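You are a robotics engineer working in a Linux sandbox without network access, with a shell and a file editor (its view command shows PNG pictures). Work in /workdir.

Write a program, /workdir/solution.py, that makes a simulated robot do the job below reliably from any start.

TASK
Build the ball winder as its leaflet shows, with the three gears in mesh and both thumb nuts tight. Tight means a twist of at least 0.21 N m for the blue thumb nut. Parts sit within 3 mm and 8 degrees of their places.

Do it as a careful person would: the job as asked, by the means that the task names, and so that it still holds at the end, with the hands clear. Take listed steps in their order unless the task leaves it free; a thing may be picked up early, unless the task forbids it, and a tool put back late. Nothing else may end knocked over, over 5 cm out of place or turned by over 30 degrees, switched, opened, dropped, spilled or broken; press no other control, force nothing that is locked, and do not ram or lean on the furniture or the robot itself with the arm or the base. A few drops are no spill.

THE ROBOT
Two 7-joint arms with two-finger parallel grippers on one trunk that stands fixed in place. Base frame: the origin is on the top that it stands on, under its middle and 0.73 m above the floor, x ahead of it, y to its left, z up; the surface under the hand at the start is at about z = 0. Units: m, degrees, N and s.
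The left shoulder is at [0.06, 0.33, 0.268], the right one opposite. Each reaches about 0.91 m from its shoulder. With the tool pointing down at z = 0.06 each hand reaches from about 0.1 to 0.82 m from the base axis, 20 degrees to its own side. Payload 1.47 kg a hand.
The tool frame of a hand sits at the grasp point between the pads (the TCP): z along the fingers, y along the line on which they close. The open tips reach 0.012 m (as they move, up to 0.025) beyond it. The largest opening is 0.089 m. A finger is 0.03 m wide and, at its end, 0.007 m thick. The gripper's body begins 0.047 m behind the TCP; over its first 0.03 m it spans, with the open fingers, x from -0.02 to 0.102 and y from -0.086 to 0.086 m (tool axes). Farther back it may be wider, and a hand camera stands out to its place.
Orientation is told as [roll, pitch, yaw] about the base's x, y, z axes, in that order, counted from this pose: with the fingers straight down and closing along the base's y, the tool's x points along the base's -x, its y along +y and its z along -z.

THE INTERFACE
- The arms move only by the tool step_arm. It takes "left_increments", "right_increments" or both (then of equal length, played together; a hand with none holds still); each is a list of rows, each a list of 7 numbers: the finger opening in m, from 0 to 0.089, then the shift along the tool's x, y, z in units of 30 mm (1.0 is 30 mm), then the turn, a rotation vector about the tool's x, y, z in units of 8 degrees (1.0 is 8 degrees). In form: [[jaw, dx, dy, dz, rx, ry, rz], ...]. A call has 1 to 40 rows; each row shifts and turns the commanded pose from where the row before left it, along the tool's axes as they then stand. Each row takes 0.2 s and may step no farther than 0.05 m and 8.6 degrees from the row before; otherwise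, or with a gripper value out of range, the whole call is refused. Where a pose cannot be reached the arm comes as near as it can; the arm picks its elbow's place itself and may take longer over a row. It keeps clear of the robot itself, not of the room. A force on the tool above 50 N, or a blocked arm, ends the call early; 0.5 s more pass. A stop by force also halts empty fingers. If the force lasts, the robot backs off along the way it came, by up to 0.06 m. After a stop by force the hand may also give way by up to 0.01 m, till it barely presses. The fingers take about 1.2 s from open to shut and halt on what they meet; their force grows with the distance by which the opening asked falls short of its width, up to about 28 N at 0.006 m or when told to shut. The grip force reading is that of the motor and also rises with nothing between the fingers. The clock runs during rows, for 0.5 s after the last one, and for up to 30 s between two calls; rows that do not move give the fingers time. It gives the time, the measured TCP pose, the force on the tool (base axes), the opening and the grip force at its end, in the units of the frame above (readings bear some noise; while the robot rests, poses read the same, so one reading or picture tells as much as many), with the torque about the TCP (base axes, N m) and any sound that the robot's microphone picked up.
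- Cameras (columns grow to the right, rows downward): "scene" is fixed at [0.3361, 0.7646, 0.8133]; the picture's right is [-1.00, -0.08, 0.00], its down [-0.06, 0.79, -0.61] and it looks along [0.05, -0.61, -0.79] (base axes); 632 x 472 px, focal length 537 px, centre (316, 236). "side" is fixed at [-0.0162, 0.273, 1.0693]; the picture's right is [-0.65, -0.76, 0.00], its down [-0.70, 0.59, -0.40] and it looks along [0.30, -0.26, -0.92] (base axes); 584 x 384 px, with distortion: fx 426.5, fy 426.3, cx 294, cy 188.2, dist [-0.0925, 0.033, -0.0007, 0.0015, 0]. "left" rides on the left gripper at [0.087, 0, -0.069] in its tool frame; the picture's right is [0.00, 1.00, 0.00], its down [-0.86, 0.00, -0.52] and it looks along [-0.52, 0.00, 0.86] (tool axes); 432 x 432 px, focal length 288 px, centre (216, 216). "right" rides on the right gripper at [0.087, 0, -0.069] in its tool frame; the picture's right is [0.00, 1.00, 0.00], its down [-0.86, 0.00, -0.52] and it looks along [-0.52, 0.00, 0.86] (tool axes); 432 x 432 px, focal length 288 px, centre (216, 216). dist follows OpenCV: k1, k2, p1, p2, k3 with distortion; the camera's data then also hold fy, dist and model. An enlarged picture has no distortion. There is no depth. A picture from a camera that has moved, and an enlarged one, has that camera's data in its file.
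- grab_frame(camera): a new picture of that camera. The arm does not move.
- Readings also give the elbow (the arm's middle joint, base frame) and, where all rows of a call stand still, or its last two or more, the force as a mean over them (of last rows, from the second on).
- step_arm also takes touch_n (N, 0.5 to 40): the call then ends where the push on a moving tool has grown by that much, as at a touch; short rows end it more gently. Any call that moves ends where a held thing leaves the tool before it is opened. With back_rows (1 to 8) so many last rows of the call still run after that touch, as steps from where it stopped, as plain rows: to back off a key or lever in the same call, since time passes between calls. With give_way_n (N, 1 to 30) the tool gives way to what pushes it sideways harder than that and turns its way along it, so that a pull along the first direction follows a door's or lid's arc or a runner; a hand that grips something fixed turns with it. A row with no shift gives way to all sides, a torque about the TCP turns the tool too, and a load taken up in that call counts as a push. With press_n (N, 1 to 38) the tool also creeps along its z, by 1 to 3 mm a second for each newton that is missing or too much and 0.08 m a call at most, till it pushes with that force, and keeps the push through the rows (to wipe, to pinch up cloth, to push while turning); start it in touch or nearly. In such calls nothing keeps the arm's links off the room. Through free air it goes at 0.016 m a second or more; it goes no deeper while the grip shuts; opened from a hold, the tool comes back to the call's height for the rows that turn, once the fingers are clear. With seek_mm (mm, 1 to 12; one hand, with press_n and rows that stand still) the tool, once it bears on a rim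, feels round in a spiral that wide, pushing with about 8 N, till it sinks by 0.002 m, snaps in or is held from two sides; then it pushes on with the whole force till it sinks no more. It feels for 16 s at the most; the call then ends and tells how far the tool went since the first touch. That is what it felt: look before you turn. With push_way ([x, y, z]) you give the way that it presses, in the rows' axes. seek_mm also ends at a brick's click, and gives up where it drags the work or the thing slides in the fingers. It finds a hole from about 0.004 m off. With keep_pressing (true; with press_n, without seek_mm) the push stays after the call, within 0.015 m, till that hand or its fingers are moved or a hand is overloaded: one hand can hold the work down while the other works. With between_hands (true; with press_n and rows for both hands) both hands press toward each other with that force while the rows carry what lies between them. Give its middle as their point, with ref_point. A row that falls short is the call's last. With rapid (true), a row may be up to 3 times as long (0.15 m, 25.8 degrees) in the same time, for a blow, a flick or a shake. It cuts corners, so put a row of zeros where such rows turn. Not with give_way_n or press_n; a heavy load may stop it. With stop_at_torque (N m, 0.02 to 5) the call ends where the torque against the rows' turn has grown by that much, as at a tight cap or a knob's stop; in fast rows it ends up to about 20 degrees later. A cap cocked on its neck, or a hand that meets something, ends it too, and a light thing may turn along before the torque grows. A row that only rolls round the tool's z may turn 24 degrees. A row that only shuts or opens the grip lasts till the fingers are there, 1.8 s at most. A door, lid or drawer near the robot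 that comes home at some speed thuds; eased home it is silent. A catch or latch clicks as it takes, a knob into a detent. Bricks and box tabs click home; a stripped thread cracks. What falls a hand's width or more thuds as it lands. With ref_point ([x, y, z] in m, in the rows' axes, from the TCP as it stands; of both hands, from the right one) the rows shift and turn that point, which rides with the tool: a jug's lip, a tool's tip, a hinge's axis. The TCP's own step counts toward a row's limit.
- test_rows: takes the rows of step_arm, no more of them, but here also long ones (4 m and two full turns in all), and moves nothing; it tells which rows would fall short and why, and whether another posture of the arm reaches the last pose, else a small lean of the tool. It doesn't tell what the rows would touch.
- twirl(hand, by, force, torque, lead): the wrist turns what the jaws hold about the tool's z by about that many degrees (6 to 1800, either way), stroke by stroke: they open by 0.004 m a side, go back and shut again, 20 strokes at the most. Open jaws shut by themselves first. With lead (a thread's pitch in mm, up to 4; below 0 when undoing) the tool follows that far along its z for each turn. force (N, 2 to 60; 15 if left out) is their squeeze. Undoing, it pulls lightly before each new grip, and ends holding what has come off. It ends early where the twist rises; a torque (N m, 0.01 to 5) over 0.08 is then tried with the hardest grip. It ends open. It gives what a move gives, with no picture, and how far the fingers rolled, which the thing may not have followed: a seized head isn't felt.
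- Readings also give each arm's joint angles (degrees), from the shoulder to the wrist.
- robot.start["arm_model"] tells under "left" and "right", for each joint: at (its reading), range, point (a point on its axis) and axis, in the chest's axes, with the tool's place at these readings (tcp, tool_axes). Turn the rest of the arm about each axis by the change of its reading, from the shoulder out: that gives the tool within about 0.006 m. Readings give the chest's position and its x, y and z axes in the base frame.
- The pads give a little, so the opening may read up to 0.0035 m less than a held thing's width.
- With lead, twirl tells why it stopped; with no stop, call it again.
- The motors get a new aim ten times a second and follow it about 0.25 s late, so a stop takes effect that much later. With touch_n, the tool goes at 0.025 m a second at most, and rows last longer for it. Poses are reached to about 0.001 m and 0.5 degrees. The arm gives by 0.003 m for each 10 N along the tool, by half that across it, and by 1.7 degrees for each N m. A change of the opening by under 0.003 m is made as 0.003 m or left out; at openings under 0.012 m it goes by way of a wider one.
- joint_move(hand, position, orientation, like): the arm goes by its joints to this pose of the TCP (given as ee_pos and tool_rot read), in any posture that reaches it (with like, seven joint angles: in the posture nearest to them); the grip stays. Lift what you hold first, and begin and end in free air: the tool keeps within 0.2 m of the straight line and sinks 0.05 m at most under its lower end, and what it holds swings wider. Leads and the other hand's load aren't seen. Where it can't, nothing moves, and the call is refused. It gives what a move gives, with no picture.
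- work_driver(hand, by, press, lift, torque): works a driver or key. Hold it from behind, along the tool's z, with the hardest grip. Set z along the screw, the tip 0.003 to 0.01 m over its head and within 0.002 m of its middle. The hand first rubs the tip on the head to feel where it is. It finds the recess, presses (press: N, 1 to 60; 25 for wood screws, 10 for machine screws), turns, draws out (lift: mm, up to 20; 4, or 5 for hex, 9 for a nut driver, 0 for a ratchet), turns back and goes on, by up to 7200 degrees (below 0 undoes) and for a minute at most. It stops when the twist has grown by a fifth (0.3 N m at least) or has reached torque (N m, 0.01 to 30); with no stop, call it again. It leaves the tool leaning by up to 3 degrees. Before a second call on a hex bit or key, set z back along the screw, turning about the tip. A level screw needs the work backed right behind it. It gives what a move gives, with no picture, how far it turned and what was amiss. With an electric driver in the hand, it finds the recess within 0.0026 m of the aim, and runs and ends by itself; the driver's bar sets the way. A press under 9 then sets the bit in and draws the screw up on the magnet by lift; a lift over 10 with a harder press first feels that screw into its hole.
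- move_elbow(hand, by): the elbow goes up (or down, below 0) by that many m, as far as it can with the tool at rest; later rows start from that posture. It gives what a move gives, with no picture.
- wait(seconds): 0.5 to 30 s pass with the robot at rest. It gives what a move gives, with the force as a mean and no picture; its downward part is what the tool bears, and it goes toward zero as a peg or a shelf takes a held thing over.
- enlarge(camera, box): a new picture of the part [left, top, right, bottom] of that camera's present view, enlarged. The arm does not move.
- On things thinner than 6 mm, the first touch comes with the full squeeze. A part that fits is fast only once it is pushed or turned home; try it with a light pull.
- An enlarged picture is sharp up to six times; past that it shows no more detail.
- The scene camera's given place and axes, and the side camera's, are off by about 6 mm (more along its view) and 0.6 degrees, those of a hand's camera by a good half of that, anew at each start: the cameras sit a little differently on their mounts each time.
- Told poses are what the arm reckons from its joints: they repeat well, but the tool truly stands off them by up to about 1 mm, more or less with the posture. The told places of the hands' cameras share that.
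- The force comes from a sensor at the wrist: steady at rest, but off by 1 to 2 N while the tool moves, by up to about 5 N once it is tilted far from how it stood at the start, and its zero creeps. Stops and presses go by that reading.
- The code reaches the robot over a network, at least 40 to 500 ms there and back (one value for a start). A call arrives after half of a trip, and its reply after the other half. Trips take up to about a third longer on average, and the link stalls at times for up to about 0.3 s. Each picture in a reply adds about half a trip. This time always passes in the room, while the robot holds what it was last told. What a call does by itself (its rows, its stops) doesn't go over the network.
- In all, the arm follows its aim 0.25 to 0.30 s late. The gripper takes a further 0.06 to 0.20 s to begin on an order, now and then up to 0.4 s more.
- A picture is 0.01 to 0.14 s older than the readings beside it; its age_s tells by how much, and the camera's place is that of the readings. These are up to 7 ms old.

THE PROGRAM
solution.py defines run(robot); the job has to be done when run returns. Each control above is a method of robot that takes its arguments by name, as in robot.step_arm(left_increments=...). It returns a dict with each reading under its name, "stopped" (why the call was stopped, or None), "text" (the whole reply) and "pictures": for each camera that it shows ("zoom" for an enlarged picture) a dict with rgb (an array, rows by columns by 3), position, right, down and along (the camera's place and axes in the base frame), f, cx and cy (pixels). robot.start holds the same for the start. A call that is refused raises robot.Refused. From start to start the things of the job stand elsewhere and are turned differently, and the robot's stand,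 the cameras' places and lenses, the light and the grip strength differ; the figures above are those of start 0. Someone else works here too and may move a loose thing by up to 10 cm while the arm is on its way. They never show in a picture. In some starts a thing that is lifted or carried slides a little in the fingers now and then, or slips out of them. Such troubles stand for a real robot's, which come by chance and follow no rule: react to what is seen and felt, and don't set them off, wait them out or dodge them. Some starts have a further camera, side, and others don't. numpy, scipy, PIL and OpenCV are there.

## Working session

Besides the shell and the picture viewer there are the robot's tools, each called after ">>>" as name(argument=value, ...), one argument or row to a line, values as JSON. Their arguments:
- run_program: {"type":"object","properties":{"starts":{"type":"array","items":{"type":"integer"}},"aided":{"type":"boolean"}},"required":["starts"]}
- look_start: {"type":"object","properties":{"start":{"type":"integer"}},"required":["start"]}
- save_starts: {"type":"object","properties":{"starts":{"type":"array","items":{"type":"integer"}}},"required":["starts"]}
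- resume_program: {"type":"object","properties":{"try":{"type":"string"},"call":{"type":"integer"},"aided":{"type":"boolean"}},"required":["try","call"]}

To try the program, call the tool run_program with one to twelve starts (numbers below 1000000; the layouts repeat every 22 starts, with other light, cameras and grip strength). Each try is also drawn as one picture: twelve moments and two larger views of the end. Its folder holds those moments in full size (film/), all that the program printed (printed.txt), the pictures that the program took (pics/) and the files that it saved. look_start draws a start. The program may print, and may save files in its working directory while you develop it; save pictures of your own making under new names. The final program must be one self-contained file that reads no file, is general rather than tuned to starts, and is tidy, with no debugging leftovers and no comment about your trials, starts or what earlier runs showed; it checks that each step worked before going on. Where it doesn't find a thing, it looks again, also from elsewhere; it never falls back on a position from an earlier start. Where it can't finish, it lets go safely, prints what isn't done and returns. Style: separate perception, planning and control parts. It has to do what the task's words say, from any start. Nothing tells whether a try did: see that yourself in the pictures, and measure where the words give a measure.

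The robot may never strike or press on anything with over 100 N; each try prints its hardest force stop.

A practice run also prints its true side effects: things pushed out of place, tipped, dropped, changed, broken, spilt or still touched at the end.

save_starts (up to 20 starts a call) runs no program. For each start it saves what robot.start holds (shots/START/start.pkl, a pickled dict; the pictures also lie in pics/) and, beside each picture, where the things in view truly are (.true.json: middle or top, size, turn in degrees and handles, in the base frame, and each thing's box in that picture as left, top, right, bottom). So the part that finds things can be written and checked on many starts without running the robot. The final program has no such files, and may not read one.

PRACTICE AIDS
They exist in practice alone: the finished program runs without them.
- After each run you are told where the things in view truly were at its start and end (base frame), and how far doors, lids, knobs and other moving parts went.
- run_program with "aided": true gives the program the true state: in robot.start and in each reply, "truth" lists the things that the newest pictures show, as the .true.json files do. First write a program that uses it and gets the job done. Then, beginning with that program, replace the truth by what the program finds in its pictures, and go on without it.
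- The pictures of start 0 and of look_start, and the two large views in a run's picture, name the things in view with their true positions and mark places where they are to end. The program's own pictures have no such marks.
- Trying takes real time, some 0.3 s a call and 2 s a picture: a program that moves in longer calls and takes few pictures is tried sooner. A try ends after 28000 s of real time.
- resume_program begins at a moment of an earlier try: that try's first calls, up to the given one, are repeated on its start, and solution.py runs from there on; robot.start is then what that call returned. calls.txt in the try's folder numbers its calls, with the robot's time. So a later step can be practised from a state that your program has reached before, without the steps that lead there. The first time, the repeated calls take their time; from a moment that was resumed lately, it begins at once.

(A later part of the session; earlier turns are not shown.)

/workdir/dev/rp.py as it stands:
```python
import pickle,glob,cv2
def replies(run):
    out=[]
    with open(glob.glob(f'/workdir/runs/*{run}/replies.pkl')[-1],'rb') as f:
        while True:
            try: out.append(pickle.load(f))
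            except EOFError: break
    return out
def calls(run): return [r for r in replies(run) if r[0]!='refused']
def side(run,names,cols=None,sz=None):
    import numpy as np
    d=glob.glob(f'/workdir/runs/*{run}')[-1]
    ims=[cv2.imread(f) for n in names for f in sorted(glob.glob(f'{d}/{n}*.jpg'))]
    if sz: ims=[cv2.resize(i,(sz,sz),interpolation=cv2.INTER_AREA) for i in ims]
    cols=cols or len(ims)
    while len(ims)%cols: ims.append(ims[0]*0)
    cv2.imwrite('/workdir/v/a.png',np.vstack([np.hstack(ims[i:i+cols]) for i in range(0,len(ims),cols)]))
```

View /workdir/runs/022_start0/film.png

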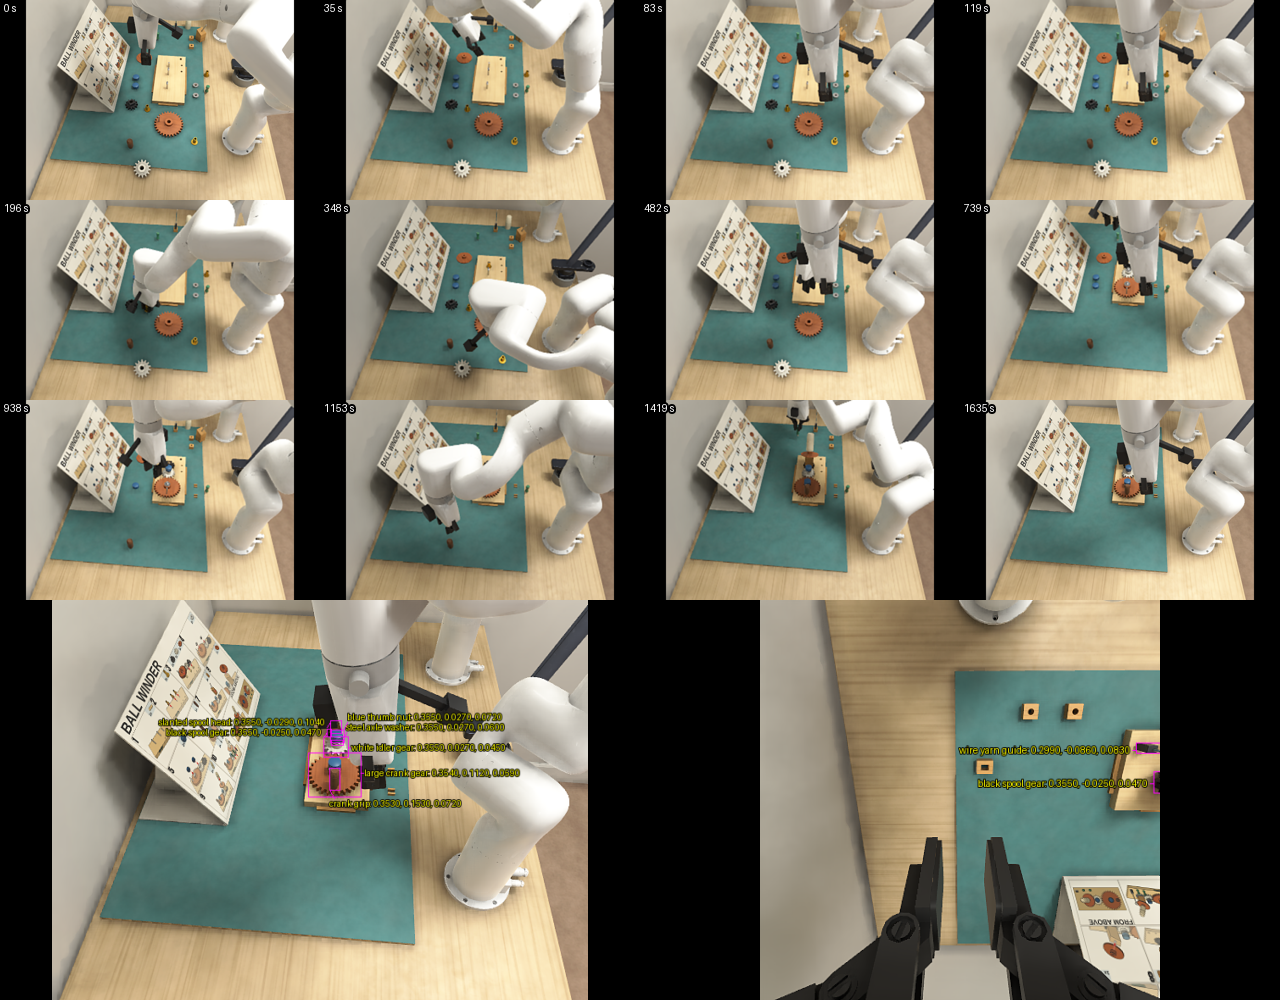

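```bash
cd /workdir; for s in 0 17; do awk '/===== spool head/{f=1} f' runs/022_start$s/notes.txt | grep -v "remeasure\|POSTURE\|REFUSED\|eased\|pressed\|lined up" | cut -c1-125; done
```

```text
#622 ===== spool head
#625 plan spool head right direct cost 7.2 (-8.16 0.00 38.56) tilt 150.00@-0 yaw -0.0
#641 gripped spool head True opening 38.1 of 38.0 (-12.57 -0.53 37.26) tilt 149.81@-0 yaw -0.2 F [-0.4 -0.3  0. ]
#644 in hand spool head support 0.84 (-0.00 0.22 -0.63) tilt 0.16@159 yaw -0.5
#655 sight support 0.75 [-0.13 0.46 -0.78] sd [0.10 0.12 0.21]
#656 mate spool gear support 0.68 seen 79 (-0.55 0.20 -0.27) tilt 0.03@13 yaw 0.9
#659 in hand spool head support 0.74 (0.09 -0.03 0.02) tilt 0.07@167 yaw 0.1
#661 slid (0.11 0.60 0.66) tilt 0.06@150 yaw -0.1 dF [ 0.2 -0.2  1.1] stopped in row 14 
#663 in hand spool head support 0.77 (-0.09 0.02 -0.03) tilt 0.04@-10 yaw 0.0
#663    left (0.02 0.62 0.62) tilt 0.03@125 yaw -0.1
#668 seated spool head 1 score 0.84 support 0.85 (-0.86 -0.20 -0.11) tilt 0.33@-180 yaw -0.1
#668 ===== spool disc
#670 plan spool disc left direct cost 0.5 (0.00 0.00 31.00) tilt 180.00@0 yaw 180.0
#685 gripped spool disc True opening 22.0 of 22.0 (0.47 0.20 31.45) tilt 179.90@180 yaw -179.9 F [0.1 0.6 0.5]
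#688 in hand spool disc support 0.89 (0.59 -0.50 -0.47) tilt 0.22@-159 yaw -0.0
#694 sight support 0.69 [-0.70 -0.41 0.67] sd [0.11 0.17 0.29]
#697 mate spool head support 0.81 seen 229 (-0.60 -0.17 0.62) tilt 0.23@169 yaw 0.1
#700 in hand spool disc support 0.76 (0.02 0.08 -0.09) tilt 0.15@-7 yaw -0.0
#702 slid (0.21 -0.51 -0.93) tilt 0.19@75 yaw -0.0 dF [-0.1 -1.2  2.8] 
#704 in hand spool disc support 0.73 (-0.09 0.01 0.13) tilt 0.24@-19 yaw -0.0
#704    left (0.21 -0.60 -0.84) tilt 0.29@22 yaw -0.0
#709 seated spool disc 1 score 0.61 support 0.78 (0.61 0.94 0.38) tilt 0.24@88 yaw -0.0
#709 ===== winding spool
#713 plan winding spool right direct cost 4.1 (4.32 -0.00 41.51) tilt 165.00@180 yaw -0.0
#729 gripped winding spool True opening 31.9 of 32.0 (6.85 0.47 40.99) tilt 164.70@-179 yaw -0.1 F [-0.3 -0.5  0.2]
#732 in hand winding spool support 0.74 (-0.25 0.21 -0.74) tilt 0.93@170 yaw 0.0
#742 sight support 0.71 [-0.57 -0.22 -0.16] sd [0.10 0.11 0.32]
#745 mate spool head support 0.86 seen 57 (-0.24 -0.02 -0.08) tilt 0.38@-173 yaw -0.3
#748 in hand winding spool support 0.80 (-0.31 -0.04 0.19) tilt 0.49@178 yaw 0.0
#750 slid (1.55 -0.58 -0.04) tilt 0.25@124 yaw -0.0 dF [-0.1 -0.9  4.5] 
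#752 in hand winding spool support 0.80 (-0.07 0.03 -0.09) tilt 0.19@-7 yaw -0.0
#752    left (1.57 -0.48 -0.17) tilt 0.10@60 yaw -0.0
#757 seated winding spool 1 score 0.87 support 0.83 (-0.28 0.40 0.87) tilt 0.51@2 yaw -0.0
#757 ===== inner tension post
#761 plan inner tension post left direct cost 2.4 (0.00 0.00 66.45) tilt 180.00@0 yaw -105.0
#775 gripped tension post True opening 15.5 of 16.0 (0.77 -0.80 66.38) tilt 179.77@-153 yaw -105.2 F [0.  0.5 0.7]
#778 in hand tension post support 0.69 (1.12 -0.33 -0.58) tilt 0.95@-176 yaw -0.0
#779 TROUBLE there is no way to set the tension post down as it is held
#783 in hand tension post support 0.71 (-0.05 -0.07 0.08) tilt 0.01@-1 yaw -0.0
#785 set down tension post (364.61 -240.99 11.27) tilt 0.12@-60 yaw 45.2 (364.53 -241.82 9.72) tilt 0.09@107 yaw 45.1 stopped
#788 plan inner tension post left direct cost 2.3 (0.00 0.00 66.45) tilt 180.00@0 yaw 180.0
#806 study tension post 3 score 0.69 support 0.56 (364.53 -241.82 11.27) tilt 0.12@-60 yaw 45.2 -> (364.09 -242.52 10.50) til
#806 plan inner tension post left direct cost 2.3 (0.00 0.00 66.45) tilt 180.00@0 yaw 180.0
#819 gripped tension post True opening 16.1 of 16.0 (-0.04 0.10 67.04) tilt 179.90@-91 yaw 179.9 F [0.2 0.7 0.6]
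#822 in hand tension post support 0.65 (0.24 -0.42 -0.68) tilt 0.21@-173 yaw -0.0
#829 sight support 0.66 [-1.51 -0.26 1.50] sd [0.04 0.07 0.08]
#830 in hand tension post support 0.66 (-0.72 0.15 0.04) tilt 0.79@-11 yaw 0.0
#832 slid (-0.19 0.15 -0.95) tilt 0.30@71 yaw -0.0 dF [-0.5  1.7  4.2] 
#834 in hand tension post support 0.00 (0.00 0.00 0.00) tilt 0.00@64 yaw 0.0
#834    left (-0.16 0.25 -0.95) tilt 0.30@71 yaw -0.0
#839 seated tension post 1 score 0.82 support 0.70 (1.55 0.16 0.64) tilt 0.14@78 yaw -0.0
#839 ===== outer tension post
#842 plan outer tension post right direct cost 0.6 (0.00 0.00 62.45) tilt 180.00@0 yaw -45.0
#854 gripped tension post True opening 15.5 of 16.0 (0.01 0.24 62.71) tilt 179.78@155 yaw -45.1 F [-0.4 -0.6 -0.1]
#857 in hand tension post support 0.65 (0.20 -0.54 0.00) tilt 0.77@6 yaw 0.0
#863 sight support 0.59 [-0.88 -0.04 0.88] sd [0.05 0.07 0.09]
#864 in hand tension post support 0.75 (0.69 -0.86 0.11) tilt 1.17@125 yaw -0.0
#866 slid (0.63 -0.34 11.78) tilt 0.20@-161 yaw -0.0 dF [ 0.2  0.2 -0.1] stopped in row 8 (
#868 sought (0.64 0.06 -1.52) tilt 0.29@130 yaw -0.3 dF [ 0.1 -0.1  0.8] 
#870 in hand tension post support 0.00 (0.00 -0.00 -0.00) tilt 0.00@-30 yaw 0.0
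#870    left (0.71 -0.01 -1.52) tilt 0.29@130 yaw -0.3
#875 seated tension post 1 score 0.74 support 0.75 (-0.36 1.12 0.11) tilt 0.20@-49 yaw 0.0
#875 ===== yarn guide
#875 plan yarn guide right direct cost 5.9 (1.10 0.00 45.97) tilt 150.00@180 yaw 180.0
#889 gripped yarn guide True opening 12.1 of 11.0 (-22.31 0.52 40.48) tilt 150.10@-0 yaw 180.0 F [-0.1 -0.4  0. ]
#892 in hand yarn guide support 0.72 (-0.09 -0.21 -1.00) tilt 0.57@177 yaw -0.3
#901 sight support 0.71 [-0.03 -0.15 -0.20] sd [0.09 0.08 0.14]
#902 in hand yarn guide support 0.73 (0.35 -0.07 -0.57) tilt 0.74@-179 yaw -0.2
#904 slid (-0.36 0.54 -0.08) tilt 0.17@-28 yaw -0.1 dF [ 0.1 -0.3  0.8] stopped in row 15 
#906 in hand yarn guide support 0.71 (0.13 -0.10 0.05) tilt 0.27@171 yaw -0.1
#906    left (-0.32 0.54 -0.03) tilt 0.12@-162 yaw -0.1
#911 seated yarn guide 1 score 0.00 support 0.77 (-0.12 -0.01 2.58) tilt 0.08@54 yaw -0.4
#917 seated yarn guide 2 score 0.00 support 0.74 (-0.22 0.18 1.01) tilt 0.13@33 yaw -0.5
#923 seated yarn guide 3 score 0.68 support 0.75 (-0.32 0.03 0.71) tilt 0.14@26 yaw -0.4
#604 ===== spool head
#608 plan spool head right direct cost 3.2 (-4.22 0.00 33.13) tilt 165.00@0 yaw 180.0
#623 gripped spool head True opening 37.8 of 38.0 (5.02 -0.15 32.80) tilt 164.90@179 yaw -179.8 F [ 0.3 -0.3  0.9]
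#626 in hand spool head support 0.93 (0.32 -0.09 -0.44) tilt 0.22@147 yaw 0.3
#638 sight support 0.58 [-0.09 -0.46 -0.06] sd [0.07 0.10 0.11]
#641 mate spool gear support 0.76 seen 263 (0.03 0.14 -0.25) tilt 0.13@-106 yaw -1.0
#644 in hand spool head support 0.90 (-0.44 -0.07 -0.05) tilt 0.15@29 yaw -0.2
#646 slid (-0.53 0.22 0.14) tilt 0.08@127 yaw -0.2 dF [-0.2  0.   1. ] stopped in row 14 
#648 in hand spool head support 0.94 (-1.05 0.04 -0.40) tilt 1.13@-1 yaw 0.0
#648    left (-1.48 0.26 -0.26) tilt 1.08@2 yaw -0.1
#653 seated spool head 1 score 0.74 support 0.85 (-0.35 0.46 0.21) tilt 0.51@-6 yaw -0.4
#653 ===== spool disc
#657 plan spool disc left direct cost 1.0 (2.20 3.81 34.29) tilt 165.00@-120 yaw 60.0
#669 gripped spool disc True opening 21.1 of 22.0 (5.16 -0.52 34.56) tilt 165.00@179 yaw 60.9 F [-0.1 -0.4  0.8]
#672 in hand spool disc support 0.84 (-0.21 -0.33 -0.47) tilt 0.10@-16 yaw -0.0
#677 sight support 0.49 [-0.50 0.05 0.34] sd [0.11 0.17 0.35]
#680 mate spool head support 0.84 seen 187 (-0.24 0.26 0.41) tilt 0.10@152 yaw 0.2
#683 in hand spool disc support 0.79 (0.08 0.20 0.22) tilt 0.35@-88 yaw -0.0
#685 slid (0.57 0.00 -0.44) tilt 0.24@-1 yaw -0.0 dF [-0.6 -1.4  3.7] 
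#687 in hand spool disc support 0.79 (-0.04 -0.21 -0.14) tilt 0.28@92 yaw 0.0
#687    left (0.53 -0.21 -0.58) tilt 0.36@50 yaw 0.0
#692 seated spool disc 1 score 0.88 support 0.82 (0.10 -0.27 0.09) tilt 0.14@19 yaw -0.0
#692 ===== winding spool
#694 plan winding spool right direct cost 1.6 (0.00 0.00 34.21) tilt 180.00@0 yaw -120.0
#706 gripped winding spool True opening 31.6 of 32.0 (-0.84 -0.04 35.41) tilt 179.85@46 yaw -120.1 F [ 0.1 -0.3  0.6]
#709 in hand winding spool support 0.82 (-0.07 -0.57 -0.38) tilt 0.37@72 yaw -0.0
#717 sight support 0.53 [0.29 0.09 -0.15] sd [0.12 0.14 0.25]
#720 mate spool head support 0.84 seen 40 (-0.16 -0.05 -0.04) tilt 0.26@-179 yaw 0.8
#723 in hand winding spool support 0.75 (0.01 0.03 0.09) tilt 0.01@31 yaw -0.0
#725 slid (-0.31 -0.72 0.53) tilt 0.26@-11 yaw -0.0 dF [-0.1 -0.1  1.1] stopped in row 23 
#727 in hand winding spool support 0.75 (-0.26 -0.15 0.19) tilt 0.31@34 yaw -0.0
#727    left (-0.16 0.38 1.01) tilt 0.53@13 yaw -0.0
#732 seated winding spool 1 score 0.86 support 0.86 (-0.15 -0.58 0.24) tilt 0.33@83 yaw -0.0
#732 ===== inner tension post
#732 plan inner tension post right direct cost 4.2 (0.00 0.00 66.45) tilt 180.00@0 yaw -135.0
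#746 gripped tension post True opening 16.0 of 16.0 (0.16 0.12 66.51) tilt 179.90@179 yaw -135.0 F [ 0.3 -0.2  0.7]
#749 in hand tension post support 0.60 (-0.27 -0.41 -0.53) tilt 0.21@-125 yaw 0.0
#760 sight support 0.60 [0.15 0.28 0.63] sd [0.04 0.09 0.08]
#761 in hand tension post support 0.78 (-0.63 -0.36 0.18) tilt 0.76@26 yaw -0.0
#763 slid (-0.62 0.31 -0.77) tilt 0.37@3 yaw 0.0 dF [ 1.3 -1.4  2.5] 
#765 in hand tension post support 0.00 (0.00 0.00 0.00) tilt 0.00@32 yaw 0.0
#765    left (-0.53 0.36 -0.77) tilt 0.37@3 yaw 0.0
#770 seated tension post 1 score 0.89 support 0.83 (0.17 0.21 -0.31) tilt 0.48@-122 yaw -0.0
#770 ===== outer tension post
#770 plan outer tension post right direct cost 4.9 (3.80 2.19 65.74) tilt 165.00@-150 yaw 30.0
#787 gripped tension post True opening 16.0 of 16.0 (12.37 0.04 64.29) tilt 165.10@-180 yaw 30.6 F [-0.3 -0.1  0.8]
#790 in hand tension post support 0.65 (-0.38 -0.69 -0.33) tilt 0.94@85 yaw 0.2
#801 sight support 0.39 [-0.04 -0.09 0.21] sd [0.11 0.14 0.16]
#802 in hand tension post support 0.61 (-0.05 -0.00 -0.25) tilt 0.28@-128 yaw -0.0
#804 slid (-0.28 0.02 -0.55) tilt 0.17@109 yaw 0.0 dF [ 0.  -0.8  0.6] stopped in row 15 
#806 in hand tension post support 0.61 (-1.16 -0.81 -0.54) tilt 0.56@40 yaw 0.0
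#806    left (-1.44 -0.79 -1.09) tilt 0.64@54 yaw 0.0
#811 seated tension post 1 score 0.00 support 0.67 (0.54 -0.11 0.43) tilt 0.39@177 yaw 0.0
#814 seated tension post 2 score 0.75 support 0.63 (0.33 -0.18 0.31) tilt 0.15@88 yaw -0.0
#814 ===== yarn guide
#814 plan yarn guide right direct cost 5.7 (-8.39 0.00 49.97) tilt 150.00@-0 yaw -0.0
#828 gripped yarn guide True opening 12.1 of 11.0 (-18.00 0.15 46.82) tilt 150.23@0 yaw -0.3 F [ 0.3 -0.4 -0.3]
#831 in hand yarn guide support 0.79 (-0.22 0.24 -0.29) tilt 0.28@-125 yaw -0.2
#843 sight support 0.61 [0.23 -0.12 0.58] sd [0.10 0.08 0.18]
#844 in hand yarn guide support 0.75 (0.38 -0.20 -0.43) tilt 0.27@89 yaw 0.2
#846 slid (0.49 0.12 13.60) tilt 0.12@-39 yaw -0.1 dF [-0.3 -0.4 -0.1] stopped in row 8 (
#848 sought (0.62 -0.05 0.27) tilt 0.30@1 yaw -0.8 dF [-0.7 -2.4  2.1] 
#850 in hand yarn guide support 0.73 (1.10 -0.11 0.20) tilt 1.27@174 yaw -0.0
#850    left (1.64 -0.27 0.46) tilt 0.88@170 yaw -0.8
#855 seated yarn guide 1 score 0.00 support 0.77 (0.38 -0.37 3.30) tilt 0.10@-131 yaw -1.0
#861 seated yarn guide 2 score 0.00 support 0.78 (0.27 -0.63 1.19) tilt 0.16@-150 yaw -1.0
#867 seated yarn guide 3 score 0.74 support 0.80 (0.33 -0.68 0.79) tilt 0.10@-167 yaw -1.0
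```

```bash
cd /workdir; awk '/===== inner tension/{f=1} f' runs/022_start6/notes.txt | grep -v "POSTURE\|REFUSED" | cut -c1-190 | head -14
```

```text
#697 ===== inner tension post
#697 plan inner tension post right direct cost 5.6 (14.18 3.80 63.83) tilt 120.00@-165 yaw 15.0
#702 remeasure tension post 1 score 0.00 0.00 support 0.00 0.00 (228.93 -296.25 9.34) tilt 0.05@160 yaw 0.0 -> (228.91 -296.25 9.52) tilt 0.00@160 yaw -0.0 UNSURE
#709 study tension post 3 score 0.68 support 0.54 (228.93 -296.25 9.34) tilt 0.05@160 yaw 0.0 -> (228.30 -296.30 9.61) tilt 0.11@136 yaw 0.0
#709 plan inner tension post right direct cost 5.6 (14.18 3.80 63.83) tilt 120.00@-165 yaw 15.0
#715 remeasure tension post 4 score 0.68 0.00 support 0.54 0.00 (228.30 -296.30 9.61) tilt 0.11@136 yaw 0.0 -> (228.25 -296.28 9.57) tilt 0.00@177 yaw -0.0 UNSURE
#722 study tension post 3 score 0.68 support 0.54 (228.30 -296.30 9.61) tilt 0.11@136 yaw 0.0 -> (228.11 -296.25 9.61) tilt 0.14@138 yaw 0.0
#722 plan inner tension post right direct cost 5.6 (14.18 3.80 63.83) tilt 120.00@-165 yaw 15.0
#728 remeasure tension post 4 score 0.68 0.00 support 0.54 0.00 (228.11 -296.25 9.61) tilt 0.14@138 yaw 0.0 -> (228.04 -296.23 9.57) tilt 0.00@170 yaw -0.0 UNSURE
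#735 study tension post 3 score 0.68 support 0.53 (228.11 -296.25 9.61) tilt 0.14@138 yaw 0.0 -> (228.30 -296.22 9.63) tilt 0.17@129 yaw 0.0
#735 plan inner tension post right direct cost 5.6 (14.18 3.80 63.83) tilt 120.00@-165 yaw 15.0
#741 remeasure tension post 4 score 0.67 0.00 support 0.53 0.00 (228.30 -296.22 9.63) tilt 0.17@129 yaw 0.0 -> (228.25 -296.16 9.59) tilt 0.00@166 yaw -0.0 UNSURE
#748 study tension post 3 score 0.68 support 0.54 (228.30 -296.22 9.63) tilt 0.17@129 yaw 0.0 -> (228.32 -296.25 9.62) tilt 0.14@123 yaw 0.0
#748 plan inner tension post right direct cost 5.6 (14.18 3.80 63.83) tilt 120.00@-165 yaw 15.0
```

```bash
cd /workdir/dev; python3 -c "
import rp; rp.side('022_start0',['o0830','o0834','o0902','o0911','o0917','o0923'],3,560)"
```

```text
(no output)
```

View /workdir/v/a.png

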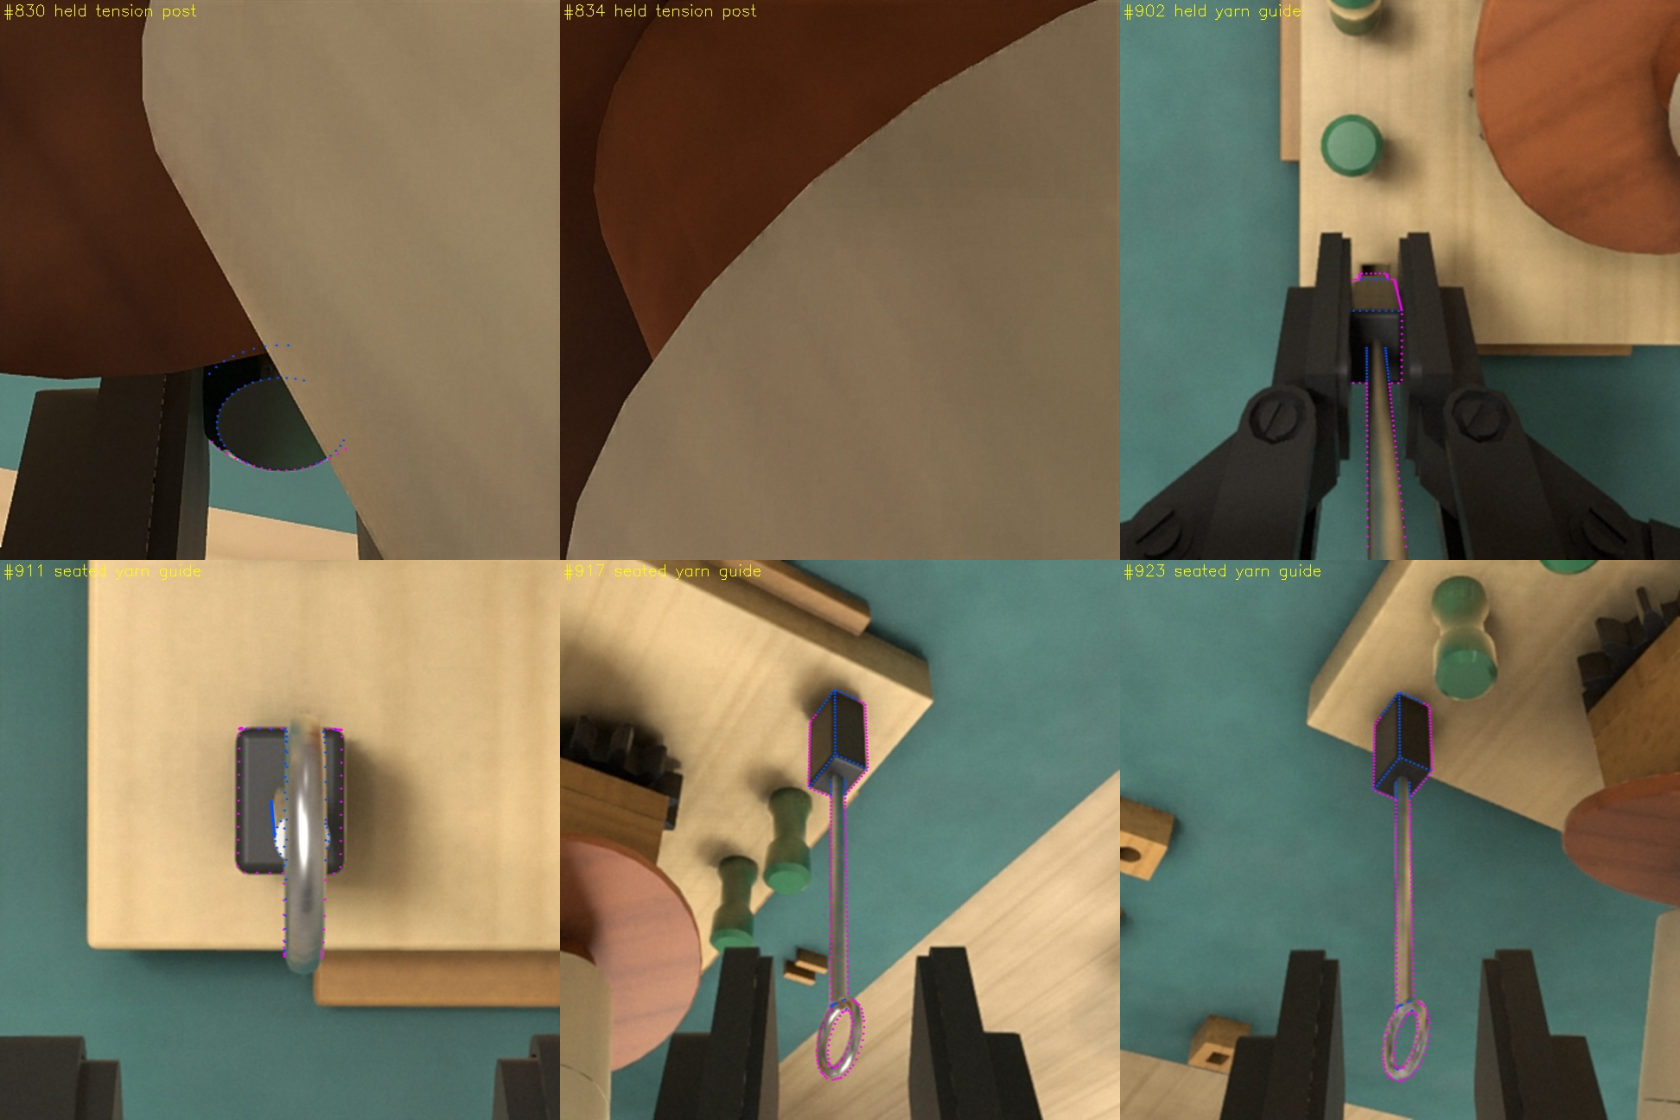

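```bash
cd /workdir; grep -n "twirl" runs/022_start0/trace.txt | cut -c1-150; grep "twirl" runs/022_start0/calls.txt | cut -c1-150; cat > solution.py <<'EOF'
import numpy as np
def run(robot):
    s=robot.start
    h='left' if s['left_ee_pos'][2]<s['right_ee_pos'][2] else 'right'
    def step(rows,**k):
        r=robot.step_arm(**{h+'_increments':rows},**k); return r
    r=step([[0,0,0,0,0,0,0]]); print('gripped',r[h+'_opening'],r[h+'_moment'],r[h+'_tool_rot'])
    for i in range(45):
        r=step([[0,0,0,0,0,0,(1 if i<15 else 3)/8]])
        print(i,r[h+'_tool_rot'][2],r[h+'_moment'][2],r[h+'_opening'],r['stopped'] or '',[l for l in r['text'].split('\n') if 'heard' in l])
EOF
```

```text
402:#529 827.4 twirl left 0 {'by': 900, 'lead': 1.25, 'torque': 0.3} [354.50 26.20 97.20] [0.2, -0.7, 44.3] F [0.1, 0.2, 0.5] M [-0.02, 0.01, -0.02] j
405:#531 890.2 twirl left 0 {'by': 900, 'lead': 1.25, 'torque': 0.3} [354.40 27.10 94.50] [-1.1, 0.6, 44.1] F [0.2, -0.1, 0.5] M [0.02, 0.03, -0.02] j
408:#533 928.1 twirl left 0 {'by': 900, 'lead': 1.25, 'torque': 0.3} [354.30 26.60 92.50] [-0.5, 0.6, 90.3] F [0.3, -0.1, 0.4] M [0.02, 0.03, -0.02] j
439:#571 1030.2 twirl right 0 {'by': 900, 'lead': 1.25, 'torque': 0.3} [354.70 112.70 96.70] [1.4, -0.2, 134.1] F [-0.6, -0.1, -0.1] M [0.02, -0.12, 0
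442:#573 1094.1 twirl right 0 {'by': 900, 'lead': 1.25, 'torque': 0.3} [354.80 111.10 94.10] [-2.3, 0.1, 133.2] F [-0.5, -0.3, -0.5] M [0.04, -0.1, 0.
445:#575 1132.9 twirl right 0 {'by': 900, 'lead': 1.25, 'torque': 0.3} [355.30 111.20 93.30] [-0.6, 0.4, 172.1] F [-0.7, -0.2, -0.5] M [0.03, -0.12, -
529 827.4 s twirl
531 890.2 s twirl
533 928.1 s twirl
571 1030.2 s twirl
573 1094.1 s twirl
575 1132.9 s twirl
```

```bash
cd /workdir; ls; cat solution.py; ls dev dev/src; wc -l dev/src/*; ls -d tries/* 2>/dev/null | tail -20
```

```text
dev
pics
runs
shots
solution.py
start0
v
import numpy as np
def run(robot):
    s=robot.start
    h='left' if s['left_ee_pos'][2]<s['right_ee_pos'][2] else 'right'
    def step(rows,**k):
        r=robot.step_arm(**{h+'_increments':rows},**k); return r
    r=step([[0,0,0,0,0,0,0]]); print('gripped',r[h+'_opening'],r[h+'_moment'],r[h+'_tool_rot'])
    for i in range(45):
        r=step([[0,0,0,0,0,0,(1 if i<15 else 3)/8]])
        print(i,r[h+'_tool_rot'][2],r[h+'_moment'][2],r[h+'_opening'],r['stopped'] or '',[l for l in r['text'].split('\n') if 'heard' in l])
dev:
ba.py
bench109.pkl
bench112.pkl
bench113.pkl
bench115.pkl
bench119.pkl
bench120.pkl
bench121.pkl
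bench123.pkl
bench126.pkl
bench129.pkl
bench130.pkl
bench131.pkl
build.py
cal.pkl
col.pkl
dbg.py
ed.py
gv.py
kin_test.py
lib0.py
load.py
m.py
mont.py
mount0.pkl
mount1.pkl
par.sh
parts_fn.py
rp.py
rv.py
src
t1.py
t10.py
t11.py
t12.py
t13.py
t14.py
t15.py
t16.py
t17.py
t18.py
t2.py
t20.py
t21.py
t22.py
t23.py
t24.py
t3.py
t30.py
t31.py
t32.py
t4.py
t5.py
t6.py
t7.py
t8.py
t9.py
tab.py
x_c2.py
x_c3.py
x_collect.py
x_m.py

dev/src:
00_head.py
01_dbg.py
10_shapes.py
12_kit.py
20_view.py
24_fit.py
30_find.py
32_bench.py
50_arm.py
52_clear.py
54_route.py
56_grips.py
58_seats.py
70_hand.py
72_look.py
74_handle.py
80_job.py
    94 dev/src/00_head.py
    52 dev/src/01_dbg.py
   147 dev/src/10_shapes.py
   184 dev/src/12_kit.py
   267 dev/src/20_view.py
   117 dev/src/24_fit.py
   250 dev/src/30_find.py
   115 dev/src/32_bench.py
   115 dev/src/50_arm.py
   116 dev/src/52_clear.py
   158 dev/src/54_route.py
   311 dev/src/56_grips.py
    68 dev/src/58_seats.py
   264 dev/src/70_hand.py
   181 dev/src/72_look.py
   167 dev/src/74_handle.py
   204 dev/src/80_job.py
  2810 total
```

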